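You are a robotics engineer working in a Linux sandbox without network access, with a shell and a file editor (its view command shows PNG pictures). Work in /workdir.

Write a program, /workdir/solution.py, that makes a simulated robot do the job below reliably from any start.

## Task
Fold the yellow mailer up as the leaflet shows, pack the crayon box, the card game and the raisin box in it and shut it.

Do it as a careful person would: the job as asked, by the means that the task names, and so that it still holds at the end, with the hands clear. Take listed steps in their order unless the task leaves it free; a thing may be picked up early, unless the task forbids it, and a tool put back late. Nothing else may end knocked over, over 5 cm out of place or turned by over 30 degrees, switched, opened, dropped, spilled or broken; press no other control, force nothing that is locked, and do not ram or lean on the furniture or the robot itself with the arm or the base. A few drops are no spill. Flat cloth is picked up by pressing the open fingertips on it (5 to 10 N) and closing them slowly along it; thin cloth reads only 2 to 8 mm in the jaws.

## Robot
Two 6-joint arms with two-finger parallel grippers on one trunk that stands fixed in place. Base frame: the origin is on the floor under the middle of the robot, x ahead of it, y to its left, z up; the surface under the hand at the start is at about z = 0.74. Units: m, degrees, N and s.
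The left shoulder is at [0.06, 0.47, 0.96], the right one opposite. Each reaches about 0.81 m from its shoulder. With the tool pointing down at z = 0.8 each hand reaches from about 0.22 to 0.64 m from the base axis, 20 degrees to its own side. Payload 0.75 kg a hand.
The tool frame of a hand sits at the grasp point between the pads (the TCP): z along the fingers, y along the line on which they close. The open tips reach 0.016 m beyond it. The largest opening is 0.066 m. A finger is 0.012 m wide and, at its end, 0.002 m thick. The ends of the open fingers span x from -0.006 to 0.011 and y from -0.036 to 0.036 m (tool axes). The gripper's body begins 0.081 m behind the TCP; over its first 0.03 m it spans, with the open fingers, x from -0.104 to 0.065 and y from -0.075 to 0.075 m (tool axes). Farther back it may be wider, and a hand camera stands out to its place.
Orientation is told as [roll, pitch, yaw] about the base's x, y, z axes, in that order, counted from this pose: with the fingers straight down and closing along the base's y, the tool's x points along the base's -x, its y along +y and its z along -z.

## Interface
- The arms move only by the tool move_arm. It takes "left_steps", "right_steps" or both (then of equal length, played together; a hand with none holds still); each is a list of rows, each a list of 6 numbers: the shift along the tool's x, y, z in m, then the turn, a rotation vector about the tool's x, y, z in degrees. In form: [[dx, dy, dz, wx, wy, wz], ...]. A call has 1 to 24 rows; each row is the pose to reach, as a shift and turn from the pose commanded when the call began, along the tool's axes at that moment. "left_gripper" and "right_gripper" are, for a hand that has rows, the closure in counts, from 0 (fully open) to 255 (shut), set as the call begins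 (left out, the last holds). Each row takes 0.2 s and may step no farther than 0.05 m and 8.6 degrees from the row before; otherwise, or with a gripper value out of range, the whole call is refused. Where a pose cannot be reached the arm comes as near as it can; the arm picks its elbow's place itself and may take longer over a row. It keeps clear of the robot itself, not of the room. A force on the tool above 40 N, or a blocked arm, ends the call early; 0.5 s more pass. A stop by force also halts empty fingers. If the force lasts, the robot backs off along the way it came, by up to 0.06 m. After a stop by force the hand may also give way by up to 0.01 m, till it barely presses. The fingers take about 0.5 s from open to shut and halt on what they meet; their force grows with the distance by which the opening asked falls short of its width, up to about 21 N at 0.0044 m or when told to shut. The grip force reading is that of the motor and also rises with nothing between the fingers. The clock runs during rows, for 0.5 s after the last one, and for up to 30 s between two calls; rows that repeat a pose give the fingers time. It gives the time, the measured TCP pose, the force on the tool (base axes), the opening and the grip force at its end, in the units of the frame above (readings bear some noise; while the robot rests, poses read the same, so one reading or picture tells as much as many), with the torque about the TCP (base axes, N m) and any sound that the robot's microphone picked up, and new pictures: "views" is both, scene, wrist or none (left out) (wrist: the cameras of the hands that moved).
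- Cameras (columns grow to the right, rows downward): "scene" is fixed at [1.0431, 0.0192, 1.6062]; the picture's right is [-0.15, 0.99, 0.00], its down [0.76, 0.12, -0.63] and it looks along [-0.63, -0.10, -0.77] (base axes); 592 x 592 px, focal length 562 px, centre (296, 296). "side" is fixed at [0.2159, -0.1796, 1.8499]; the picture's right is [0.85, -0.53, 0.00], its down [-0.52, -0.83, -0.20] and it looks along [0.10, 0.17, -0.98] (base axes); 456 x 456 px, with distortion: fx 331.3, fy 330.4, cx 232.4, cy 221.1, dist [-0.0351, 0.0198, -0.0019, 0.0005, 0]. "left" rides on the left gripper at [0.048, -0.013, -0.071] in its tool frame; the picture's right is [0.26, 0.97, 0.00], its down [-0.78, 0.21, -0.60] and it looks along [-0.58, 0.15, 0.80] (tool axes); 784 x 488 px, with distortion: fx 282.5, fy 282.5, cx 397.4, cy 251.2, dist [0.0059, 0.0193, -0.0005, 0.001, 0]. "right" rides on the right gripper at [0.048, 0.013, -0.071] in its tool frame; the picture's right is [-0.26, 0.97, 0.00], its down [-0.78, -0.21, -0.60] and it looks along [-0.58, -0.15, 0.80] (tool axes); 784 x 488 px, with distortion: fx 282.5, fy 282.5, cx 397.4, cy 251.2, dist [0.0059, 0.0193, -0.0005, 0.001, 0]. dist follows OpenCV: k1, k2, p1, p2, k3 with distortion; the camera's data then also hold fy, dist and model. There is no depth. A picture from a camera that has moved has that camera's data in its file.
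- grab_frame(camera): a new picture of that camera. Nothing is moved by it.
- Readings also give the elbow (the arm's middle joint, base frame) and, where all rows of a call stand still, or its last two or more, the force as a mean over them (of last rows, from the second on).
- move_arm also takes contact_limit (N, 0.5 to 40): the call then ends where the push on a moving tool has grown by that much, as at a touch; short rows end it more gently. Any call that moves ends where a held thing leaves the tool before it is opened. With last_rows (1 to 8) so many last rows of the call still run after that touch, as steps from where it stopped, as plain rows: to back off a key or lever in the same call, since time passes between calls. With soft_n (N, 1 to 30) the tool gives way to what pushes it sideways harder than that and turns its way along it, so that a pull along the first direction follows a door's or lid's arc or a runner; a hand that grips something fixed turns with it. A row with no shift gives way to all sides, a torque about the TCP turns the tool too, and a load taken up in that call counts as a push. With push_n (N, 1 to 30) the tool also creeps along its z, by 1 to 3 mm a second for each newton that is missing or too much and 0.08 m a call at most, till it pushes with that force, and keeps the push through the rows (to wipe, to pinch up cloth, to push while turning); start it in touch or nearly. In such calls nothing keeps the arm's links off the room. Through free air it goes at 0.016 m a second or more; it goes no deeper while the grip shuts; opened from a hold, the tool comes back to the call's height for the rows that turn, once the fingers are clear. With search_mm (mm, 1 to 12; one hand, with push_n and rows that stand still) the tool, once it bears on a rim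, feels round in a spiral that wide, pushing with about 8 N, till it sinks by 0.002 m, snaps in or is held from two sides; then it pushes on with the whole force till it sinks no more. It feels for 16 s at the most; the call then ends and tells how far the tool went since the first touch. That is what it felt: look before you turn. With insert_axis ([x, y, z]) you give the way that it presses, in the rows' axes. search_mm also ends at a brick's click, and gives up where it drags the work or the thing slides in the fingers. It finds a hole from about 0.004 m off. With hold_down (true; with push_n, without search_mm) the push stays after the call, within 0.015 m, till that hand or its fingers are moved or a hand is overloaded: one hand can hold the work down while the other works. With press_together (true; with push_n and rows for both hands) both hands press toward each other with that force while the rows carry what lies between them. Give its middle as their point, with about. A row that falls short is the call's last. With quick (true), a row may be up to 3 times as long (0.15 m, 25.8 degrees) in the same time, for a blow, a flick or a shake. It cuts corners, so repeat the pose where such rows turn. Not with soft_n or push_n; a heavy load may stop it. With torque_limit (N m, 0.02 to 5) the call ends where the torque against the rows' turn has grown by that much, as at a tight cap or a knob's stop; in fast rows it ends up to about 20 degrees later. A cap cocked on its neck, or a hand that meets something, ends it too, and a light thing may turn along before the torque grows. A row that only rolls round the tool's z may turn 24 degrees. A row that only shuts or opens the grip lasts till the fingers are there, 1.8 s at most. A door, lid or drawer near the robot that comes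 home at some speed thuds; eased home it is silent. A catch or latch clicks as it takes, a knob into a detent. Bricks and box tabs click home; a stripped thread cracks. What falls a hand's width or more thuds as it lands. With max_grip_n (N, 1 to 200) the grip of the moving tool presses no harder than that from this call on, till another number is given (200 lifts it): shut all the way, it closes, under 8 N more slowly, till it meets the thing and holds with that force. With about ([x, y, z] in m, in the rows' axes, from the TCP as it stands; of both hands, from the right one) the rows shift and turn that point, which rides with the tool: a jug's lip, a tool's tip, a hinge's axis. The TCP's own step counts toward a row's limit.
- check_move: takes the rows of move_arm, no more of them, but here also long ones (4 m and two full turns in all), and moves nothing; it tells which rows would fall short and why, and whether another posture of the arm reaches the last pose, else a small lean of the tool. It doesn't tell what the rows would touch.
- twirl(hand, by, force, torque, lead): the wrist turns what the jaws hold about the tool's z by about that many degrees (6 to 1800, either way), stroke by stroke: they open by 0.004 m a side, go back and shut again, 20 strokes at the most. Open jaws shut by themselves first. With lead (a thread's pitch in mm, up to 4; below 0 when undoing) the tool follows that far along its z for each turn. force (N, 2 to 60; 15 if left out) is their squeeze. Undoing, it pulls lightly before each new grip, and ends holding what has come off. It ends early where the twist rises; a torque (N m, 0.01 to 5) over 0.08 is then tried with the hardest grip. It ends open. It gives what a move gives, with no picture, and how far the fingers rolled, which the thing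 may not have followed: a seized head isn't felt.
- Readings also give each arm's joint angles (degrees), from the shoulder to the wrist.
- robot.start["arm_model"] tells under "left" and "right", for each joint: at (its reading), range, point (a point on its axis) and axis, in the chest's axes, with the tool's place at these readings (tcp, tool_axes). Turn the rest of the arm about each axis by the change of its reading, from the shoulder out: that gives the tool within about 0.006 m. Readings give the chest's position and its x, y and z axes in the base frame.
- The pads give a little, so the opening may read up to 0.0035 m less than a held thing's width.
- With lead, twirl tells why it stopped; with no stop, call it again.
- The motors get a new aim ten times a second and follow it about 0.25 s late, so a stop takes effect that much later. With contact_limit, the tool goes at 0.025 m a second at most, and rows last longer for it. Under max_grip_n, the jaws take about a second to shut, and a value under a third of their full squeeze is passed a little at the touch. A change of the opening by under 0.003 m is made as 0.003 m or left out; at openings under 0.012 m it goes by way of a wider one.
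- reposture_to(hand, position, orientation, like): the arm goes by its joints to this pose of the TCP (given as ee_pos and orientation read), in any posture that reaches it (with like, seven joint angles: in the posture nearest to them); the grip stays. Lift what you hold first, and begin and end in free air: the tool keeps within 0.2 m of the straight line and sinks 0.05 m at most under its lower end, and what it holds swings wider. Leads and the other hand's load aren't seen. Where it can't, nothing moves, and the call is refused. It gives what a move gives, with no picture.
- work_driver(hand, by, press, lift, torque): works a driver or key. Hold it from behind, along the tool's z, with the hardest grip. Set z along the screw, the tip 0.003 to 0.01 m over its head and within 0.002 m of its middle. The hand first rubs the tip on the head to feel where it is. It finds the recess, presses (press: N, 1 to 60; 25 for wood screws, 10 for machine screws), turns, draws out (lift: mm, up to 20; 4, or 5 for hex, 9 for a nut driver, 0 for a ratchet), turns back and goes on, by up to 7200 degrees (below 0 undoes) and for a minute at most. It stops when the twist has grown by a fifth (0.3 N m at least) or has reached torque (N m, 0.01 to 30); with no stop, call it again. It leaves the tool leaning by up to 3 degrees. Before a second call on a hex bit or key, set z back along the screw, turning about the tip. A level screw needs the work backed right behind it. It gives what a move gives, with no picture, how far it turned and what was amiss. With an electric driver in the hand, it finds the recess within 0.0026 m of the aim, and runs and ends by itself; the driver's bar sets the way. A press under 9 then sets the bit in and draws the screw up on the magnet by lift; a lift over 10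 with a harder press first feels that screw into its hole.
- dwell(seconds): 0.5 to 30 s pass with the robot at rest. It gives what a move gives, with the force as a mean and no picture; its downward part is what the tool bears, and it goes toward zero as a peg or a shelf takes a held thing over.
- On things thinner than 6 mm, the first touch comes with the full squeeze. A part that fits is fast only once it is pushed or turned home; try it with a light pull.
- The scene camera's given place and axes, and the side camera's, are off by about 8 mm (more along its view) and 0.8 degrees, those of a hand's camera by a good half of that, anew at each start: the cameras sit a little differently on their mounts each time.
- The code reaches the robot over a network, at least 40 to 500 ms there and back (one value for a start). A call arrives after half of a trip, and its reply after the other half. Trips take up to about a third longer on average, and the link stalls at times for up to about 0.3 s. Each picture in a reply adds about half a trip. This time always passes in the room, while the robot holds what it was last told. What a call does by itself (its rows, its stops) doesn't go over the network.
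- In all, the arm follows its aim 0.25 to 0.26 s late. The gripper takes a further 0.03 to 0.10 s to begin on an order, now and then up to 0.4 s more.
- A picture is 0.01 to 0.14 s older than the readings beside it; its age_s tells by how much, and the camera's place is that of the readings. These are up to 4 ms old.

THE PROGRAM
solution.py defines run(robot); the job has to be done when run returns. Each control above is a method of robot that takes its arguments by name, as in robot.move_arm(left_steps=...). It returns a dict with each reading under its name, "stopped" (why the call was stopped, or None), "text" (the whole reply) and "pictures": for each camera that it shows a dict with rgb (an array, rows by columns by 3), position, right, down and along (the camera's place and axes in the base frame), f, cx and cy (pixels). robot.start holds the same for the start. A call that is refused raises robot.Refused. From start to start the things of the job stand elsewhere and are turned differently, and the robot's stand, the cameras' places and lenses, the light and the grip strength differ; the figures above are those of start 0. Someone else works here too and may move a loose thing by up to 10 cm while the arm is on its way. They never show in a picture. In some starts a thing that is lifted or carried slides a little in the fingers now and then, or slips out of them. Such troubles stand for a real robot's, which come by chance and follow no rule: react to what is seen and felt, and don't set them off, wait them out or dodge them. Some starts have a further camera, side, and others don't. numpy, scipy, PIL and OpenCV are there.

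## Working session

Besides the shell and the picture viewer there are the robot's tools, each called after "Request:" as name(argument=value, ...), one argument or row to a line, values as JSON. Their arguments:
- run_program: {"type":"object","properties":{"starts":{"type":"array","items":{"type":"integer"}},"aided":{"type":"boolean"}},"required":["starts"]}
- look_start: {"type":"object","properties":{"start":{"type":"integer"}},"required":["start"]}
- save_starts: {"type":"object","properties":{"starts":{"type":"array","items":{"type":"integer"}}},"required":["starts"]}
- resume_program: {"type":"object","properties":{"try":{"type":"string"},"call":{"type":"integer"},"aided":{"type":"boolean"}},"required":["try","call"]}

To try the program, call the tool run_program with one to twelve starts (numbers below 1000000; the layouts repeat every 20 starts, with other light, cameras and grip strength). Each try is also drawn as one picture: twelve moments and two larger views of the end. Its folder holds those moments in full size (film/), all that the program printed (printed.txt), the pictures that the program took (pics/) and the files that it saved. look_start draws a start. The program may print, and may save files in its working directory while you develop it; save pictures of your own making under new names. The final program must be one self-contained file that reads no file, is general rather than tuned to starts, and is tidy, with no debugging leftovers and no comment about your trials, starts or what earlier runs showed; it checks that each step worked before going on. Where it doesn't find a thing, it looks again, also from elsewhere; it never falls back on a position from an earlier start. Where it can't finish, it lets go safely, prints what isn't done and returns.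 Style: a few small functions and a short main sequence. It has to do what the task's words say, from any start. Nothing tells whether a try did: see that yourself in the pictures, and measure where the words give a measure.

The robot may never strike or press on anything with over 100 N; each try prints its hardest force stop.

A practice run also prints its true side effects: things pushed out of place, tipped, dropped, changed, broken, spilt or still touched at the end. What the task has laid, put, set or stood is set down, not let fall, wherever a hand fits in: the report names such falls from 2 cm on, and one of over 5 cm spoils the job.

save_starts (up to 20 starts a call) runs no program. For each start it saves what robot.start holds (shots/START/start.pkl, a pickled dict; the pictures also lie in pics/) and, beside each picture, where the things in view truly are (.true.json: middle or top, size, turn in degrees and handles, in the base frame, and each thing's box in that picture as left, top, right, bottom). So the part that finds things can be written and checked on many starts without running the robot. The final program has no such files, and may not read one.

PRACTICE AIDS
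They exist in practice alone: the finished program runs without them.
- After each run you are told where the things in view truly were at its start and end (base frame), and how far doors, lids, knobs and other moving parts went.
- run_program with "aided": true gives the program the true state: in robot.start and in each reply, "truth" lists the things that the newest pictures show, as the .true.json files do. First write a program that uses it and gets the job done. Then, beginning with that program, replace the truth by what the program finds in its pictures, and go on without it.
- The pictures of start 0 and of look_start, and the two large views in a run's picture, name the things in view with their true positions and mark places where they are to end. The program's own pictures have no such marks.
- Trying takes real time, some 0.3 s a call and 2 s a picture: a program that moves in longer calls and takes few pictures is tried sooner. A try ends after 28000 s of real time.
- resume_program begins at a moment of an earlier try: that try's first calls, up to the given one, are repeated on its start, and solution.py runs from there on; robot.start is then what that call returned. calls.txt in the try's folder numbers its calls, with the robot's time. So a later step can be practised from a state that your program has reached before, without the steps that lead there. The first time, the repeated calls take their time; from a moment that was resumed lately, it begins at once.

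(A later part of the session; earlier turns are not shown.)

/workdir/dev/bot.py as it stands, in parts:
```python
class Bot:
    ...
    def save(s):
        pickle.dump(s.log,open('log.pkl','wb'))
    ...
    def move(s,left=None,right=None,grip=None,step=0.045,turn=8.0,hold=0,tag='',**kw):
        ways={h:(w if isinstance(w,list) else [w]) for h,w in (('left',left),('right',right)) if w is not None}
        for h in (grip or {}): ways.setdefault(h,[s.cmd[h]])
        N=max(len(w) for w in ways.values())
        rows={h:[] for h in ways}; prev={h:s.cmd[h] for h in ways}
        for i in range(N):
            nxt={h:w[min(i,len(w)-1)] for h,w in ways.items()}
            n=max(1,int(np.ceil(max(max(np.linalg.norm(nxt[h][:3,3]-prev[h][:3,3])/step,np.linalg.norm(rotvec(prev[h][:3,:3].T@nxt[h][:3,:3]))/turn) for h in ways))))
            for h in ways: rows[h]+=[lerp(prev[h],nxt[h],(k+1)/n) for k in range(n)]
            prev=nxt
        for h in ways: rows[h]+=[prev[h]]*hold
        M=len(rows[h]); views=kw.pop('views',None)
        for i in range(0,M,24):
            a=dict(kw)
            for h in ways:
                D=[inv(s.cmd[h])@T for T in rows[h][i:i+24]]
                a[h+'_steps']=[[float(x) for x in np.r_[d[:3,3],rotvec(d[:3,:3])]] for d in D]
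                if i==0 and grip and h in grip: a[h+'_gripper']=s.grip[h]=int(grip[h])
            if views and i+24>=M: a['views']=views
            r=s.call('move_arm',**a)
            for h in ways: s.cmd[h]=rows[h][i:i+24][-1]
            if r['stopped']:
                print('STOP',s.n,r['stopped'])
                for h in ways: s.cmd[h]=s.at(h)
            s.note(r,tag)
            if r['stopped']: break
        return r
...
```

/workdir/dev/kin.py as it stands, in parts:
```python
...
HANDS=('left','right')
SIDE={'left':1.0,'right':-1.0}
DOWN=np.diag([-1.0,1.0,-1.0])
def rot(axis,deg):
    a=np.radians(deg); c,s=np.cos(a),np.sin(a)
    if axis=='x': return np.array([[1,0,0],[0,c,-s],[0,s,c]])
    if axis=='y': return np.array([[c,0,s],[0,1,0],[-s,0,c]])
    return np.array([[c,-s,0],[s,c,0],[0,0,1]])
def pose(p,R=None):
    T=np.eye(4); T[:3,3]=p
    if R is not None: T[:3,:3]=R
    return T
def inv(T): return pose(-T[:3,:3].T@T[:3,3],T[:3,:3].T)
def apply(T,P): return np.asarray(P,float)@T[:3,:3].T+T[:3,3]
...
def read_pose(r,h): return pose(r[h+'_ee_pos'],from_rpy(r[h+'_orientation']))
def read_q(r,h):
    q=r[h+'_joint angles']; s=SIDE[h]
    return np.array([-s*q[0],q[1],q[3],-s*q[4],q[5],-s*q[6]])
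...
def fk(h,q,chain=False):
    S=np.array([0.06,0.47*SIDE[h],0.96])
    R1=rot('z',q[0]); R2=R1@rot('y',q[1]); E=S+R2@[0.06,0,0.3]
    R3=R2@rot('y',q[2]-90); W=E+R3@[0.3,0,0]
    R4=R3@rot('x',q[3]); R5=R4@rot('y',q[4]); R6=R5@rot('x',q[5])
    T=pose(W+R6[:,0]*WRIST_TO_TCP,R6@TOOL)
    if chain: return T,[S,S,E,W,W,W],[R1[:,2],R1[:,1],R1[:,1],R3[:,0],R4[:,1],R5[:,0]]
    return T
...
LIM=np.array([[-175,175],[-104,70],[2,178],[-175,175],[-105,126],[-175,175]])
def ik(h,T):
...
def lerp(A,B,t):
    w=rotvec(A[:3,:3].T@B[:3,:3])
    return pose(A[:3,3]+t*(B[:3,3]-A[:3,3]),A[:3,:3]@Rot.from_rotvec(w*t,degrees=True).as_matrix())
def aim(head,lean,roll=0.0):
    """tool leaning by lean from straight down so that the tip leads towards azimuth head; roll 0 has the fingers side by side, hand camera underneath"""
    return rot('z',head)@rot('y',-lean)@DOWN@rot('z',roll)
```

Request:
run_program(
  starts=[5],
  aided=true,
)

```text
start 5: the program ran to its end; ended at 73 s after 50 calls; force stops 17, the hardest at 63 N; side effects: none; picture: runs/004_start5/film.png
truly, at the start (base frame, m): yellow mailer middle [0.306, 0.016, 0.741], turned -91.0 degrees; crayon box middle [0.295, 0.349, 0.748], turned 131.0 degrees; yellow mailer inside top [0.31, 0.016, 0.743], turned -91.0 degrees; card game middle [0.327, -0.329, 0.749], turned 75.0 degrees; raisin box middle [0.545, -0.326, 0.749], turned -33.0 degrees; yellow mailer right inner wall middle [0.301, -0.186, 0.741], turned to 0.0 degrees (shut 90.0, open 0.0); yellow mailer right back ear middle [0.391, -0.106, 0.741], turned to 0.0 degrees (shut 90.0, open 0.0); yellow mailer right lid wing middle [0.48, -0.099, 0.741], turned to 0.0 degrees (shut 90.0, open 0.0); yellow mailer left outer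 wall middle [0.308, 0.147, 0.741], turned to -0.0 degrees (shut 90.0, open 0.0); yellow mailer left front ear middle [0.22, 0.137, 0.741], turned to -0.0 degrees (shut 90.0, open 0.0); yellow mailer right wall top middle [0.302, -0.151, 0.741], turned to 0.0 degrees (shut 90.0, open 0.0); yellow mailer left wall top middle [0.309, 0.183, 0.741], turned to 0.0 degrees (shut 90.0, open 0.0); yellow mailer front wall middle [0.217, 0.017, 0.741], turned to 0.0 degrees (shut 90.0, open 0.0); yellow mailer left inner wall middle [0.31, 0.218, 0.741], turned to 0.0 degrees (shut 90.0, open 0.0); yellow mailer right outer wall middle [0.303, -0.115, 0.741], turned to -0.0 degrees (shut 90.0, open 0.0); yellow mailer left back ear middle [0.396, 0.134, 0.741], turned to 0.0 degrees (shut 90.0, open 0.0)
truly, at the end (base frame, m): yellow mailer middle [0.306, 0.007, 0.742], turned -91.0 degrees; crayon box middle [0.295, 0.349, 0.748], turned 131.0 degrees; yellow mailer inside top [0.31, 0.007, 0.743], turned -91.0 degrees; card game middle [0.325, -0.333, 0.749], turned 75.0 degrees; raisin box middle [0.545, -0.326, 0.749], turned -33.0 degrees; yellow mailer left inner wall middle [0.308, 0.209, 0.742], turned to 0.0 degrees (shut 90.0, open 0.0); yellow mailer right inner wall middle [0.303, -0.195, 0.742], turned to 0.0 degrees (shut 90.0, open 0.0); yellow mailer left wall top middle [0.308, 0.174, 0.742], turned to 0.0 degrees (shut 90.0, open 0.0); yellow mailer right wall top middle [0.304, -0.16, 0.742], turned to 0.0 degrees (shut 90.0, open 0.0); yellow mailer left outer wall middle [0.307, 0.138, 0.742], turned to 0.0 degrees (shut 90.0, open 0.0); yellow mailer right outer wall middle [0.304, -0.124, 0.742], turned to -0.0 degrees (shut 90.0, open 0.0); yellow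 mailer left back ear middle [0.395, 0.126, 0.742], turned to 0.0 degrees (shut 90.0, open 0.0); yellow mailer right back ear middle [0.392, -0.114, 0.742], turned to 0.0 degrees (shut 90.0, open 0.0); yellow mailer left front ear middle [0.219, 0.128, 0.742], turned to 0.0 degrees (shut 90.0, open 0.0); yellow mailer right front ear middle [0.217, -0.112, 0.742], turned to 0.0 degrees (shut 90.0, open 0.0); yellow mailer left lid wing middle [0.484, 0.116, 0.742], turned to 0.0 degrees (shut 90.0, open 0.0)
truly, parts that move: yellow mailer right inner wall turns from 90 (shut) to 0 (open) degrees: 0 at the start, 0 to 0 on the way, 0 at the end; yellow mailer right back ear turns from 90 (shut) to 0 (open) degrees: 0 at the start, 0 to 0 on the way, 0 at the end; yellow mailer right lid wing turns from 90 (shut) to 0 (open) degrees: 0 at the start, 0 to 0 on the way, 0 at the end; yellow mailer left outer wall turns from 90 (shut) to 0 (open) degrees: -0 at the start, -0 to -0 on the way, 0 at the end; yellow mailer left front ear turns from 90 (shut) to 0 (open) degrees: -0 at the start, -0 to -0 on the way, 0 at the end; yellow mailer right wall top turns from 90 (shut) to 0 (open) degrees: 0 at the start, 0 to 0 on the way, 0 at the end; yellow mailer left wall top turns from 90 (shut) to 0 (open) degrees: 0 at the start, 0 to 0 on the way, 0 at the end; yellow mailer front wall turns from 90 (shut) to 0 (open) degrees: 0 at the start, 0 to 0 on the way, -0 at the end
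r the stop); the commanded pose is now the measured one
36 0.765 r at [ 324.9 -268.3  754.3] err [0. 0. 0.] [0. 0. 0.] F [-2.0, -1.4, 1.3] w 0.0
STOP 37 stopped in row 6 (right hand): the force on the tool passed its limit at 41 N (the readings are from after the stop); the commanded pose is now the measured one
37 0.76 r at [ 353.1 -247.5  756.7] err [0. 0. 0.] [0. 0. 0.] F [0.9, 0.1, 0.8] w 0.0
STOP 38 stopped in row 3 (right hand): the force on the tool passed its limit at 50 N (the readings are from after the stop); the commanded pose is now the measured one
38 0.755 r at [ 364.4 -242.7  756.5] err [0. 0. 0.] [0. 0. 0.] F [0.9, 0.4, -1.1] w 0.0
STOP 39 stopped in row 2 (right hand): the force on the tool passed its limit at 53 N (the readings are from after the stop); the commanded pose is now the measured one
39 0.75 r at [ 372.  -239.3  756.2] err [0. 0. 0.] [0. 0. 0.] F [1.8, 0.0, 2.6] w 0.0
STOP 40 stopped in row 2 (right hand): the force on the tool passed its limit at 49 N (the readings are from after the stop); the commanded pose is now the measured one
40 0.745 r at [ 376.4 -236.5  756.3] err [0. 0. 0.] [0. 0. 0.] F [-2.6, -2.2, 1.0] w 0.0002
STOP 41 stopped in row 2 (right hand): the force on the tool passed its limit at 47 N (the readings are from after the stop); the commanded pose is now the measured one
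41 0.74 r at [ 378.9 -234.8  756.2] err [0. 0. 0.] [0. 0. 0.] F [1.7, 0.2, 4.4] w 0.0
STOP 42 stopped in row 2 (right hand): the force on the tool passed its limit at 50 N (the readings are from after the stop); the commanded pose is now the measured one
42 0.73 r at [ 379.9 -234.   756.1] err [0. 0. 0.] [0. 0. 0.] F [-2.2, -0.9, 5.4] w 0.0
STOP 43 stopped in row 1 (right hand): the force on the tool passed its limit at 60 N (the readings are from after the stop); the commanded pose is now the measured one
43 0.74 r at [ 382.  -232.2  756. ] err [0. 0. 0.] [0. 0. 0.] F [-1.1, -0.8, 3.5] w 0.0
STOP 44 stopped in row 1 (right hand): the force on the tool passed its limit at 42 N (the readings are from after the stop); the commanded pose is now the measured one
44 0.75 r at [ 386.1 -230.7  756.1] err [0. 0. 0.] [0. 0. 0.] F [1.9, 2.3, 5.1] w 0.0
45 0.76 r at [ 417.5 -243.2  760.4] err [-2.5 -3.2  0.4] [-0.1  0.7 -0.6] F [-5.0, -4.1, 2.8] w 0.0
46 0.77 r at [ 416.1 -244.   760.9] err [-3.9 -4.  -9.1] [-0.5  1.2 -0.6] F [-0.9, 1.1, -4.8] w 0.0
47 0.8 r at [ 416.  -243.6  788.9] err [ -4.   -3.6 -11.1] [-0.6  1.4 -0.5] F [-1.0, -0.8, -6.2] w 0.0
```

```bash
cd /workdir && head -c 7000 runs/004_start5/printed.txt | cut -c1-200; ls runs/004_start5 runs/004_start5/pics | head -30
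```

```text
/workdir/runs/004_start5 <class 'list'>
1  r at [ 330.9 -330.7  993.9] err [ 0.9 -0.7 -6.1] [-0.6  1.2  0.2] F [7.1, 4.3, 2.1] w 0.0659
2  l at [330.4 250.  991.4] err [ 0.4  0.  -8.6] [ 1.   1.3 -0.2] F [6.1, -5.7, 0.8] w 0.0659
3  l at [327.5 103.8 991.7] err [-2.5  3.8 -8.3] [ 0.7  0.6 -0.5] F [-5.0, 7.4, -1.9] w 0.0659
    dq [ 0.08 -0.07  1.6  -0.1  -0.74  0.58] [-53.8  19.9  75.8  -0.1  85.1 -53.3]
unreach (0.33, 0.0, 0.98)
4  l at [398.1  53.4 910.9] err [-1.9  3.4 -9.1] [ 0.8  0.7 -0.2] F [-7.9, 10.9, -2.1] w 0.0659
    dq [ 0.11  0.33  1.23 -0.1  -0.46  0.31] [-50.9  41.2  55.7  -0.1  84.2 -50.7]
5  l at [396.   52.3 859.3] err [ -4.    2.3 -20.7] [1.9 1.4 0. ] F [7.8, -10.1, -2.2] w 0.0659
    dq [-0.28  2.22 -0.14  0.37  0.31 -0.36] [-50.   31.7  84.8  -4.5  46.3  12.7]
6  l at [326.7  53.8 843.4] err [-3.3  3.8 -6.6] [0.6 0.7 0.2] F [-4.8, 8.3, 0.7] w 0.0659
    dq [ 0.06  0.28  0.88 -0.2  -0.26 -0.04] [-57.2  36.   78.5  -0.2  66.4  32.7]
7  l at [329.6 151.1 815.8] err [-0.4  1.1 -4.2] [ 0.9  0.1 -0.3] F [2.2, -1.6, 1.3] w 0.0659
    dq [-0.09  0.53 -0.31  1.08 -0.51 -0.67] [-33.6  22.2 126.4 -85.2  35.7 131.6]
8  l at [326.6 152.5 814.7] err [-3.4  2.5 -5.3] [ 1.2 32.7 32.3] F [-1.4, 1.1, -0.9] w 0.0659
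    dq [  0.01   0.53  -0.01   1.48  -0.11 313.23] [-33.5  22.2 126.7 -84.8  36.1 175.5]
9  l at [327.5 152.3 815. ] err [-2.5  2.3 -5. ] [ 1.3 32.6 32. ] F [-2.1, 1.3, 0.2] w 0.0659
    dq [  0.01   0.53  -0.21   1.88  -0.11 -47.07] [-33.5  22.2 126.5 -84.4  36.1  85.2]
10  l at [366.4  64.6 782.2] err [ 36.4  14.6 -17.8] [ 1.5 32.2 31.7] F [-8.9, 8.1, 0.5] w 0.0659
    dq [ 14.36  16.72 -22.91 -26.2   25.59 -11.54] [-42.9  57.   56.9 -26.2  85.5 -68.8]
11  l at [321.8 245.2 896. ] err [-8.2 -4.8 -4. ] [ 1.4 32.9 32.2] F [5.9, -3.6, -3.1] w 0.0659
    dq [ 10.67  14.49 -13.79 -21.4   24.79 -15.33] [-28.5  20.3 101.  -21.4  84.2 -54.5]
12 0.78 l at [328.  265.8 755.8] err [-92.   25.8 -24.2] [ 0.7 32.3 31.6] F [0.6, 0.4, 3.2] w 0.0
13 0.765 l at [328.  265.9 752.8] err [-92.   25.9 -12.2] [-0.3 32.3 32.3] F [5.3, 4.3, 30.2] w 0.0
14 0.76 l at [328.  266.1 752.6] err [-92.   26.1  -7.4] [-0.7 32.3 32.4] F [6.4, 5.9, 38.1] w 0.0
STOP 15 stopped in row 1 (left hand): the force on the tool passed its limit at 50 N (the readings are from after the stop); the commanded pose is now the measured one
15 0.755 l at [326.4 268.4 753.5] err [0. 0. 0.] [0. 0. 0.] F [-4.4, 2.3, 2.7] w 0.0
STOP 16 stopped in row 4 (left hand): the force on the tool passed its limit at 48 N (the readings are from after the stop); the commanded pose is now the measured one
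16 0.75 l at [337.5 258.9 754.2] err [0. 0. 0.] [0. 0. 0.] F [2.5, -0.2, 0.2] w 0.0
STOP 17 stopped in row 3 (left hand): the force on the tool passed its limit at 45 N (the readings are from after the stop); the commanded pose is now the measured one
17 0.745 l at [340.7 254.7 754.7] err [0. 0. 0.] [0. 0. 0.] F [0.3, 0.0, 0.5] w 0.0
STOP 18 stopped in row 3 (left hand): the force on the tool passed its limit at 40 N (the readings are from after the stop); the commanded pose is now the measured one
18 0.74 l at [346.1 250.3 755. ] err [0. 0. 0.] [0. 0. 0.] F [0.6, -0.4, -0.5] w 0.0
STOP 19 stopped in row 3 (left hand): the force on the tool passed its limit at 63 N (the readings are from after the stop); the commanded pose is now the measured one
19 0.73 l at [361.5 243.4 755.2] err [0. 0. 0.] [0. 0. 0.] F [4.6, -1.8, 4.6] w 0.0
STOP 20 stopped in row 2 (left hand): the force on the tool passed its limit at 49 N (the readings are from after the stop); the commanded pose is now the measured one
20 0.74 l at [353.9 246.2 755.2] err [0. 0. 0.] [0. 0. 0.] F [1.5, -1.2, 2.5] w 0.0
STOP 21 stopped in row 2 (left hand): the force on the tool passed its limit at 45 N (the readings are from after the stop); the commanded pose is now the measured one
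21 0.75 l at [358.  243.4 755.4] err [0. 0. 0.] [0. 0. 0.] F [1.1, -1.1, -0.9] w 0.0
STOP 22 stopped in row 2 (left hand): the force on the tool passed its limit at 40 N (the readings are from after the stop); the commanded pose is now the measured one
22 0.76 l at [367.4 240.2 755.7] err [0. 0. 0.] [0. 0. 0.] F [2.3, -2.1, -0.8] w 0.0
23 0.77 l at [408.7 245.9 759.2] err [-11.3   5.9 -10.8] [1.4 2.3 0.6] F [2.7, -1.7, -4.9] w 0.0
24 0.8 l at [412.6 244.  789.1] err [ -7.4   4.  -10.9] [1.  1.6 0.4] F [-1.1, -0.5, -5.7] w 0.0
26  r at [ 328.3 -103.4  989.4] err [ -1.7  -3.4 -10.6] [-1.1  0.8  0.6] F [-6.4, -8.2, -3.8] w 0.0659
    dq [-0.08  0.53  1.3   0.   -0.44 -0.68] [53.8 20.5 75.5  0.  85.4 53.2]
unreach (0.33, -0.0, 0.98)
27  r at [398.  -52.9 907.8] err [ -2.   -2.9 -12.2] [-1.2  0.9  0.1] F [-9.1, -10.8, -1.9] w 0.0659
    dq [-0.01  1.03  0.63  0.   -0.06 -0.21] [51.  41.9 55.1  0.  84.6 50.8]
28  r at [397.1 -52.9 858.6] err [ -2.9  -2.9 -21.4] [-1.9  1.7  0.2] F [8.5, 9.9, -2.3] w 0.0659
    dq [ 0.08  2.42 -0.24  0.03  0.41 -0.14] [ 49.8  31.9  84.7   4.9  46.4 -13.2]
29  r at [326.4 -54.1 839.7] err [ -3.6  -4.1 -10.3] [-0.8  1.  -0.1] F [-6.0, -9.2, 0.4] w 0.0659
    dq [-0.06  0.78  0.78  0.5  -0.26 -0.16] [ 57.2  36.5  78.4   0.5  66.4 -32.9]
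30  r at [ 330.1 -151.6  813.1] err [ 0.1 -1.6 -6.9] [-1.3  0.4  0.6] F [3.1, 2.2, -1.3] w 0.0659
    dq [-0.01  1.03 -0.71 -2.08 -0.41  1.27] [  33.5   22.7  126.    84.2   35.8 -131. ]
31  r at [ 328.  -151.   813.8] err [-2.  -1.  -6.2] [ -1.2  33.8 -32.9] F [2.7, 1.3, -1.4] w 0.0659
    dq [  -0.01    1.03   -0.51   -1.48    0.19 -312.03] [  33.5   22.7  126.2   84.8   36.4 -174.3]
32  r at [ 327.5 -151.5  813.4] err [-2.5 -1.5 -6.6] [ -1.4  32.5 -31.5] F [2.5, 0.3, -1.2] w 0.0659
    dq [-0.01  1.03 -0.51 -1.98  0.19 46.47] [ 33.5  22.7 126.2  84.3  36.4 -85.8]
33  r at [365.7 -64.3 778.4] err [ 35.7 -14.3 -21.6] [ -1.8  32.4 -31.8] F [-9.8, -8.6, 2.3] w 0.0659
    dq [-14.26  17.42 -23.41  26.2   25.79  11.64] [43.  57.7 56.4 26.2 85.7 68.9]
34  r at [ 322.2 -245.   893.4] err [-7.8  5.  -6.6] [ -1.5  33.  -32.2] F [7.3, 4.1, -3.0] w 0.0659
    dq [-10.67  14.99 -13.89  21.4   24.69  15.23] [ 28.5  20.8 100.9  21.4  84.1  54.4]
35 0.78 r at [ 326.1 -265.7  754. ] err [-93.9 -25.7 -26. ] [ -1.5  32.7 -31.2] F [-2.7, -3.5, 13.7] w 0.0
STOP 36 stopped in row 1 (right hand): the force on the tool passed its limit at 46 N (the readings are from after the stop); the commanded pose is now the measured one
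36 0.765 r at [ 324.9 -268.3  754.3] err [0. 0. 0.] [0. 0. 0.] F [-2.0, -1.4, 1.3] w 0.0
STOP 37 stopped in row 6 (right hand): the force on the tool passed its limit at 41 N (the readings are from after the stop); the commanded pose is now the measured one
37 0.76 r at [ 353.1 -247.5  756.7] err [0. 0. 0.] [0. 0. 0.] F [0.9, 0.1, 0.8] w 0.0
STOP 38 stopped in row 3 (right hand): the force on the tool passed its limit at 50 N (the readings are from after the stop); the commanded pose is now the measured one
38 0.755 r at [ 364.4 -242.7  756.5] err [0. 0. 0.] [0. 0. 0.] F [0.9, 0.4, -1.1] w 0.0
STOP 39 stopped in row 2 (right ha
runs/004_start5:
calls.txt
film
film.png
log.pkl
pics
printed.txt
solution.py

runs/004_start5/pics:
000_left.json
000_left.png
000_right.json
000_right.png
000_scene.json
000_scene.png
000_side.json
000_side.png
003_left.json
003_left.png
004_left.json
004_left.png
006_left.json
006_left.png
007_left.json
007_left.png
008_left.json
008_left.png
010_left.json
010_left.png
```

```bash
cd /workdir/dev && cat > vis0.py <<'E'
def project(cam,Q):
    """camera-frame points to pixels"""
    z=np.maximum(Q[...,2],1e-4); x=Q[...,0]/z; y=Q[...,1]/z
    if 'dist' in cam:
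        k1,k2,p1,p2,k3=cam['dist']; r2=np.minimum(x*x+y*y,4.0)
        g=1+k1*r2+k2*r2*r2+k3*r2**3
        x,y=x*g+2*p1*x*y+p2*(r2+2*x*x), y*g+p1*(r2+2*y*y)+2*p2*x*y
    return np.stack([cam['f']*x+cam['cx'],cam.get('fy',cam['f'])*y+cam['cy']],-1)
def cam_pose(cam):
    U,_,V=np.linalg.svd(np.array([cam['right'],cam['down'],cam['along']]).T)
    return pose(cam['position'],U@V)
E
cat > t.py <<'E'
exec(open('kin.py').read()); exec(open('bot.py').read()); exec(open('vis0.py').read())
L=pickle.load(open('../runs/004_start5/log.pkl','rb'))
ims=[]
for e in L:
    if e['n'] in (3,26):
        cam=list(e['r']['pictures'].values())[0]
        M=pose([0.306,0.016,0.743],rot('z',-91))
        U,V=np.meshgrid(np.arange(-.26,.26,.0006),np.arange(.31,-.14,-.0006))
        px=project(cam,apply(inv(cam_pose(cam))@M,np.stack([U,V,0*U],-1))).astype('f4')
        ims.append(cv2.remap(cam['rgb'],px[...,0],px[...,1],cv2.INTER_CUBIC))
cv2.imwrite('../v/a.png',np.hstack(ims)[...,::-1])
E
python3 t.py
```

```text
(no output)
```

View /workdir/v/a.png

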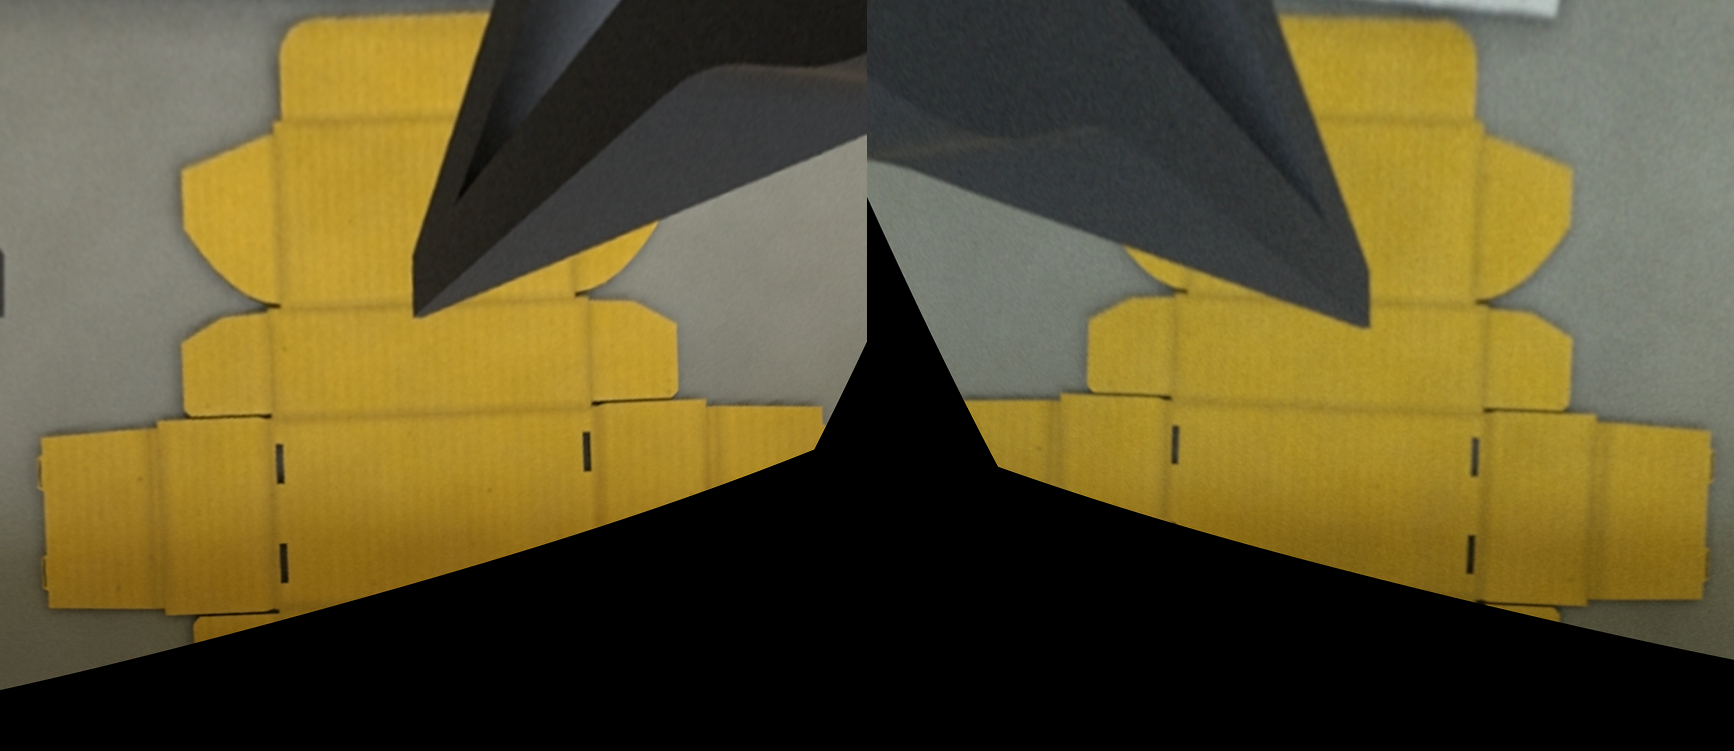

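```bash
cd /workdir/dev && cat >> kin.py <<'E'
def ik_near(h,T,q0):
    q=ik(h,T)
    if q is None: return None
    alt=q+[0,0,0,180,-2*q[4],180]; best=None
    for c in (q,alt):
        c=c.copy(); c[[3,5]]=q0[[3,5]]+(c[[3,5]]-q0[[3,5]]+180)%360-180
        if best is None or np.abs(c-q0).sum()<np.abs(best-q0).sum(): best=c
    return best
def path_ok(h,poses,q0,m=2):
    for T in poses:
        q=ik_near(h,T,q0)
        if q is None or np.any(q<LIM[:,0]+m) or np.any(q>LIM[:,1]-m) or np.abs(q-q0).max()>40: return False
        q0=q
    return True
E
python3 - <<'E'
import re
s=open('/workdir/dev/bot.py').read()
s=s.replace("        M=len(rows[h]);","""        for h in ways:
            if not path_ok(h,rows[h],read_q(s.r,h)): raise RuntimeError('no path %s %s %s'%(h,rows[h][-1][:3,3],ik(h,rows[h][-1])))
        M=len(rows[h]);""")
s=s.replace("            if r['stopped']:\n                print","            if 'short' in r['text'] or 'commanded' in r['text']: print('TEXT',s.n,[l for l in r['text'].split('\\n') if 'short' in l or 'commanded' in l])\n            if r['stopped']:\n                print")
open('/workdir/dev/bot.py','w').write(s)
E
cat > e1.py <<'E'
def run(robot):
    b=Bot(robot); rng=np.random.default_rng(1)
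    try:
        b.move(left=pose([0.33,0.25,1.0],DOWN),right=pose([0.33,-0.25,1.0],DOWN))
        for i in range(110):
            tg={}
            for h in HANDS:
                s=SIDE[h]
                while 1:
                    if i%3==0:
                        p=[rng.uniform(.28,.55),s*rng.uniform(.12,.3),rng.uniform(.83,.95)]
                        T=pose(p,aim(-s*rng.uniform(0,120),rng.uniform(-10,55),rng.uniform(-150,150)))
                    else:
                        T=b.cmd[h].copy(); k=rng.choice([.3,1,2])
                        T[:3,3]+=rng.normal(0,.008*k,3); T[:3,:3]=Rot.from_rotvec(rng.normal(0,2*k,3),degrees=True).as_matrix()@T[:3,:3]
                    q=ik(h,T)
                    W=[lerp(b.cmd[h],T,t) for t in np.linspace(0,1,20)]
                    if T[2,3]>.82 and s*T[1,3]>.11 and q is not None and q[4]>20 and q[2]>25 and path_ok(h,W,read_q(b.r,h),8) and all(s*apply(w,[-.1,0,-.12])[1]>.03 and apply(w,[-.1,0,-.12])[0]>.25 for w in W): break
                tg[h]=T
            b.move(**tg,tag='a')
            if i%10==0: b.move(left=b.cmd['left'],right=b.cmd['right'],hold=4,tag='b')
    finally: b.save()
E
./mk e1.py
```

```text
(no output)
```

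Request:
run_program(
  starts=[8,12],
)

```text
start 8: the program crashed; ended at 145 s after 74 calls; force stops 0; side effects: none; picture: runs/005_start8/film.png
truly, at the start (base frame, m): yellow mailer middle [0.323, -0.035, 0.741], turned -111.0 degrees; crayon box middle [0.41, 0.299, 0.748], turned -139.0 degrees; yellow mailer inside top [0.327, -0.036, 0.743], turned -111.0 degrees; card game middle [0.43, -0.316, 0.749], turned -33.0 degrees; raisin box middle [0.517, -0.446, 0.749], turned -147.0 degrees; yellow mailer right back ear middle [0.362, -0.178, 0.741], turned to 0.0 degrees (shut 90.0, open 0.0); yellow mailer right inner wall middle [0.251, -0.223, 0.741], turned to 0.0 degrees (shut 90.0, open 0.0); yellow mailer right wall top middle [0.263, -0.19, 0.741], turned to 0.0 degrees (shut 90.0, open 0.0); yellow mailer right lid wing middle [0.448, -0.202, 0.741], turned to 0.0 degrees (shut 90.0, open 0.0); yellow mailer right outer wall middle [0.276, -0.157, 0.741], turned to -0.0 degrees (shut 90.0, open 0.0); yellow mailer right front ear middle [0.199, -0.115, 0.741], turned to -0.0 degrees (shut 90.0, open 0.0); yellow mailer back wall middle [0.407, -0.067, 0.741], turned to -0.0 degrees (shut 90.0, open 0.0); yellow mailer left front ear middle [0.285, 0.109, 0.741], turned to -0.0 degrees (shut 90.0, open 0.0); yellow mailer lid middle [0.488, -0.098, 0.741], turned to -0.0 degrees (shut 90.0, open 0.0); yellow mailer front wall middle [0.241, -0.003, 0.741], turned to 0.0 degrees (shut 90.0, open 0.0); yellow mailer left outer wall middle [0.371, 0.088, 0.741], turned to -0.0 degrees (shut 90.0, open 0.0)
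truly, at the end (base frame, m): yellow mailer middle [0.323, -0.035, 0.741], turned -111.0 degrees; crayon box middle [0.41, 0.299, 0.748], turned -139.0 degrees; yellow mailer inside top [0.327, -0.036, 0.743], turned -111.0 degrees; card game middle [0.43, -0.316, 0.749], turned -33.0 degrees; raisin box middle [0.517, -0.446, 0.749], turned -147.0 degrees; yellow mailer right lid wing middle [0.448, -0.202, 0.741], turned to 0.0 degrees (shut 90.0, open 0.0); yellow mailer left inner wall middle [0.396, 0.154, 0.741], turned to 0.0 degrees (shut 90.0, open 0.0); yellow mailer left wall top middle [0.383, 0.121, 0.741], turned to 0.0 degrees (shut 90.0, open 0.0); yellow mailer lid middle [0.488, -0.098, 0.741], turned to -0.0 degrees (shut 90.0, open 0.0); yellow mailer tuck flap middle [0.566, -0.128, 0.741], turned to -0.0 degrees (shut 90.0, open 0.0); yellow mailer left front ear middle [0.285, 0.109, 0.741], turned to -0.0 degrees (shut 90.0, open 0.0); yellow mailer right back ear middle [0.362, -0.178, 0.741], turned to 0.0 degrees (shut 90.0, open 0.0); yellow mailer left outer wall middle [0.371, 0.088, 0.741], turned to -0.0 degrees (shut 90.0, open 0.0); yellow mailer back wall middle [0.407, -0.067, 0.741], turned to -0.0 degrees (shut 90.0, open 0.0); yellow mailer left back ear middle [0.448, 0.046, 0.741], turned to 0.0 degrees (shut 90.0, open 0.0); yellow mailer left lid wing middle [0.528, 0.006, 0.741], turned to 0.0 degrees (shut 90.0, open 0.0)
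truly, parts that move: yellow mailer right back ear turns from 90 (shut) to 0 (open) degrees: 0 at the start, 0 to 0 on the way, 0 at the end; yellow mailer right inner wall turns from 90 (shut) to 0 (open) degrees: 0 at the start, 0 to 0 on the way, 0 at the end; yellow mailer right wall top turns from 90 (shut) to 0 (open) degrees: 0 at the start, 0 to 0 on the way, 0 at the end; yellow mailer right lid wing turns from 90 (shut) to 0 (open) degrees: 0 at the start, 0 to 0 on the way, 0 at the end; yellow mailer right outer wall turns from 90 (shut) to 0 (open) degrees: -0 at the start, -0 to -0 on the way, -0 at the end; yellow mailer right front ear turns from 90 (shut) to 0 (open) degrees: -0 at the start, -0 to -0 on the way, -0 at the end; yellow mailer back wall turns from 90 (shut) to 0 (open) degrees: -0 at the start, -0 to -0 on the way, -0 at the end; yellow mailer left front ear turns from 90 (shut) to 0 (open) degrees: -0 at the start, -0 to -0 on the way, -0 at the end
Traceback (most recent call last):
  File "solution.py", line 157, in run
    b.move(**tg,tag='a')
    ~~~~~~^^^^^^^^^^^^^^
  File "solution.py", line 101, in move
    if not path_ok(h,rows[h],read_q(s.r,h)): raise RuntimeError('no path %s %s %s'%(h,rows[h][-1][:3,3],ik(h,rows[h][-1])))
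                                             ^^^^^^^^^^^^^^^^^^^^^^^^^^^^^^^^^^^^^^^^^^^^^^^^^^^^^^^^^^^^^^^^^^^^^^^^^^^^^^
RuntimeError: no path right [ 0.2851 -0.2758  0.9455] [ 17.4705 -23.3583 153.4688  78.9822  36.8858 -48.3329]

start 12: the program crashed; ended at 126 s after 74 calls; force stops 0; side effects: none; picture: runs/005_start12/film.png
truly, at the start (base frame, m): yellow mailer middle [0.403, 0.085, 0.741], turned -35.0 degrees; crayon box middle [0.273, 0.314, 0.748], turned 160.0 degrees; yellow mailer inside top [0.406, 0.088, 0.743], turned -35.0 degrees; card game middle [0.404, -0.192, 0.749], turned 153.0 degrees; raisin box middle [0.292, -0.419, 0.749], turned -159.0 degrees; yellow mailer left front ear middle [0.255, 0.083, 0.741], turned to -0.0 degrees (shut 90.0, open 0.0); yellow mailer left outer wall middle [0.297, 0.161, 0.741], turned to -0.0 degrees (shut 90.0, open 0.0); yellow mailer left wall top middle [0.267, 0.181, 0.741], turned to 0.0 degrees (shut 90.0, open 0.0); yellow mailer right front ear middle [0.45, -0.056, 0.741], turned to -0.0 degrees (shut 90.0, open 0.0); yellow mailer front wall middle [0.352, 0.013, 0.741], turned to 0.0 degrees (shut 90.0, open 0.0); yellow mailer left inner wall middle [0.239, 0.202, 0.741], turned to 0.0 degrees (shut 90.0, open 0.0); yellow mailer left back ear middle [0.356, 0.226, 0.741], turned to 0.0 degrees (shut 90.0, open 0.0); yellow mailer back wall middle [0.455, 0.158, 0.741], turned to -0.0 degrees (shut 90.0, open 0.0); yellow mailer right outer wall middle [0.51, 0.009, 0.741], turned to -0.0 degrees (shut 90.0, open 0.0); yellow mailer right wall top middle [0.539, -0.012, 0.741], turned to 0.0 degrees (shut 90.0, open 0.0); yellow mailer right inner wall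 middle [0.568, -0.032, 0.741], turned to 0.0 degrees (shut 90.0, open 0.0)
truly, at the end (base frame, m): yellow mailer middle [0.403, 0.085, 0.741], turned -35.0 degrees; crayon box middle [0.273, 0.314, 0.748], turned 160.0 degrees; yellow mailer inside top [0.406, 0.088, 0.743], turned -35.0 degrees; card game middle [0.404, -0.192, 0.749], turned 153.0 degrees; raisin box middle [0.292, -0.419, 0.749], turned -159.0 degrees; yellow mailer left back ear middle [0.356, 0.226, 0.741], turned to 0.0 degrees (shut 90.0, open 0.0); yellow mailer left lid wing middle [0.415, 0.293, 0.741], turned to 0.0 degrees (shut 90.0, open 0.0); yellow mailer left outer wall middle [0.297, 0.161, 0.741], turned to -0.0 degrees (shut 90.0, open 0.0); yellow mailer left wall top middle [0.267, 0.181, 0.741], turned to 0.0 degrees (shut 90.0, open 0.0); yellow mailer back wall middle [0.455, 0.158, 0.741], turned to -0.0 degrees (shut 90.0, open 0.0); yellow mailer left inner wall middle [0.239, 0.202, 0.741], turned to 0.0 degrees (shut 90.0, open 0.0); yellow mailer lid middle [0.506, 0.229, 0.741], turned to -0.0 degrees (shut 90.0, open 0.0); yellow mailer right front ear middle [0.45, -0.056, 0.741], turned to -0.0 degrees (shut 90.0, open 0.0); yellow mailer left front ear middle [0.255, 0.083, 0.741], turned to -0.0 degrees (shut 90.0, open 0.0); yellow mailer right inner wall middle [0.568, -0.032, 0.741], turned to 0.0 degrees (shut 90.0, open 0.0); yellow mailer tuck flap middle [0.554, 0.297, 0.741], turned to -0.0 degrees (shut 90.0, open 0.0)
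truly, parts that move: yellow mailer left front ear turns from 90 (shut) to 0 (open) degrees: -0 at the start, -0 to -0 on the way, -0 at the end; yellow mailer left outer wall turns from 90 (shut) to 0 (open) degrees: -0 at the start, -0 to -0 on the way, -0 at the end; yellow mailer left wall top turns from 90 (shut) to 0 (open) degrees: 0 at the start, 0 to 0 on the way, 0 at the end; yellow mailer right front ear turns from 90 (shut) to 0 (open) degrees: -0 at the start, -0 to -0 on the way, -0 at the end; yellow mailer front wall turns from 90 (shut) to 0 (open) degrees: 0 at the start, 0 to 0 on the way, 0 at the end; yellow mailer left inner wall turns from 90 (shut) to 0 (open) degrees: 0 at the start, 0 to 0 on the way, 0 at the end; yellow mailer left back ear turns from 90 (shut) to 0 (open) degrees: 0 at the start, 0 to 0 on the way, 0 at the end; yellow mailer back wall turns from 90 (shut) to 0 (open) degrees: -0 at the start, -0 to -0 on the way, -0 at the end
Traceback (most recent call last):
  File "solution.py", line 157, in run
    b.move(**tg,tag='a')
    ~~~~~~^^^^^^^^^^^^^^
  File "solution.py", line 101, in move
    if not path_ok(h,rows[h],read_q(s.r,h)): raise RuntimeError('no path %s %s %s'%(h,rows[h][-1][:3,3],ik(h,rows[h][-1])))
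                                             ^^^^^^^^^^^^^^^^^^^^^^^^^^^^^^^^^^^^^^^^^^^^^^^^^^^^^^^^^^^^^^^^^^^^^^^^^^^^^^
RuntimeError: no path right [ 0.2851 -0.2758  0.9455] [ 17.4705 -23.3583 153.4688  78.9822  36.8858 -48.3329]
```

```bash
cd /workdir/dev && cat > t.py <<'E'
exec(open('kin.py').read())
def grav(h,q):
    T,P,A=fk(h,q,True); S,E,W=P[0],P[2],P[3]
    pts=[(S+E)/2,(E+W)/2,W+T[:3,2]*0.08,W+T[:3,2]*0.08-T[:3,0]*0.06]; first=[2,4,6,6]
    return np.array([[ (np.cross(p-P[j],[0,0,-1])@A[j] if j<n else 0) for p,n in zip(pts,first)] for j in range(6)])
for run in ('005_start8','005_start12'):
  L=pickle.load(open(f'../runs/{run}/log.pkl','rb'))
  for h in HANDS:
    X=[];Y=[];D=[];Q=[]
    for a,e in zip(L,L[1:]):
        if e['tag']!='a': continue
        q=read_q(e['r'],h); qm=ik_near(h,read_pose(e['r'],h),q); qc=ik_near(h,e['cmd'][h],q)
        qp=ik_near(h,lerp(a['cmd'][h],e['cmd'][h],0.8),q); q0=ik_near(h,read_pose(a['r'],h),q)
        X.append(grav(h,qc));Y.append(q-qc);D.append(np.where(np.sign(qc-qp)==np.sign(qm-q0),qm-q0,0));Q.append(q)
    X=np.array(X);Y=np.array(Y);D=np.array(D)
    print(run,h)
    for j in range(6):
        m=np.abs(D[:,j])>0.6; sg=np.sign(D[m,j])
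        g=X[m,j]@[0.8,0.6,0.9,0.15]*9.81
        A=np.c_[np.ones(m.sum()),g,sg,sg*np.abs(g)] if j else np.c_[np.ones(m.sum()),sg]
        c=np.linalg.lstsq(A,Y[m,j],rcond=None)[0]; r=Y[m,j]-A@c
        print('  j',j,m.sum(),c.round(3),'rms',r.std().round(2),'med',np.median(np.abs(r)).round(2),'raw',Y[m,j].std().round(2),'g range',g.min().round(1),g.max().round(1))
    print('  hold drift',[np.abs(read_q(a['r'],h)-read_q(e['r'],h)).max().round(1) for a,e in zip(L,L[1:]) if e['tag']=='b'])
E
python3 t.py
```

```text
005_start8 left
  j 0 36 [ 0.033 -0.081] rms 0.14 med 0.06 raw 0.16 g range 0.0 0.0
  j 1 34 [-1.094  0.247  0.135 -0.137] rms 0.19 med 0.11 raw 0.74 g range 4.8 9.1
  j 2 42 [ 0.342 -0.12  -0.092 -0.085] rms 0.25 med 0.16 raw 0.47 g range 3.0 4.1
  j 3 40 [-0.289  1.431 -0.26  -0.25 ] rms 0.41 med 0.17 raw 0.66 g range -0.2 0.5
  j 4 38 [ 0.54   0.781 -0.156 -0.851] rms 0.3 med 0.18 raw 0.46 g range -0.6 0.3
  j 5 47 [ 0.365 13.889 -0.348  1.466] rms 0.46 med 0.21 raw 0.71 g range -0.1 0.1
  hold drift [np.float64(0.1), np.float64(0.0), np.float64(0.1), np.float64(0.1), np.float64(0.4), np.float64(0.1), np.float64(0.7)]
005_start8 right
  j 0 42 [ 0.055 -0.148] rms 0.14 med 0.08 raw 0.2 g range 0.0 0.0
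  j 1 46 [-0.168  0.194 -0.312 -0.074] rms 0.2 med 0.12 raw 0.83 g range 2.7 9.8
  j 2 54 [ 0.39  -0.216 -0.221 -0.079] rms 0.39 med 0.2 raw 0.64 g range 2.1 4.2
  j 3 53 [-0.169  0.747 -0.32  -0.107] rms 0.29 med 0.16 raw 0.53 g range -0.6 0.4
  j 4 50 [ 0.427  0.488 -0.125 -0.457] rms 0.27 med 0.15 raw 0.38 g range -0.5 0.4
  j 5 57 [ 0.097  1.844 -0.334  0.761] rms 0.42 med 0.26 raw 0.53 g range -0.1 0.1
  hold drift [np.float64(0.4), np.float64(0.1), np.float64(0.1), np.float64(0.1), np.float64(0.1), np.float64(0.3), np.float64(0.2)]
005_start12 left
  j 0 35 [-0.023 -0.144] rms 0.11 med 0.07 raw 0.18 g range 0.0 0.0
  j 1 35 [-1.239  0.286 -0.504 -0.056] rms 0.16 med 0.1 raw 0.77 g range 4.8 9.1
  j 2 44 [ 1.03  -0.35  -0.636  0.063] rms 0.24 med 0.18 raw 0.49 g range 3.0 4.1
  j 3 44 [-0.265  1.797 -0.251  0.134] rms 0.57 med 0.19 raw 0.76 g range -0.2 0.5
  j 4 41 [ 0.539  0.374 -0.147 -1.566] rms 0.29 med 0.2 raw 0.51 g range -0.6 0.3
  j 5 46 [ 0.357 16.535 -0.371  3.768] rms 0.49 med 0.22 raw 0.77 g range -0.1 0.1
  hold drift [np.float64(0.1), np.float64(0.0), np.float64(0.4), np.float64(0.2), np.float64(0.3), np.float64(0.5), np.float64(0.4)]
005_start12 right
  j 0 42 [ 0.089 -0.13 ] rms 0.12 med 0.08 raw 0.18 g range 0.0 0.0
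  j 1 47 [-0.666  0.23  -0.642 -0.021] rms 0.2 med 0.12 raw 0.82 g range 2.7 9.8
  j 2 51 [ 0.34  -0.219 -0.887  0.118] rms 0.41 med 0.17 raw 0.61 g range 2.1 4.2
  j 3 54 [-0.086  1.259 -0.394  0.24 ] rms 0.39 med 0.23 raw 0.65 g range -0.6 0.4
  j 4 50 [ 0.71   0.619 -0.16  -0.215] rms 0.34 med 0.21 raw 0.44 g range -0.5 0.4
  j 5 55 [-0.035  7.925 -0.406  0.825] rms 0.51 med 0.25 raw 0.68 g range -0.1 0.1
  hold drift [np.float64(0.3), np.float64(0.2), np.float64(0.1), np.float64(0.2), np.float64(0.1), np.float64(0.1), np.float64(0.1)]
```

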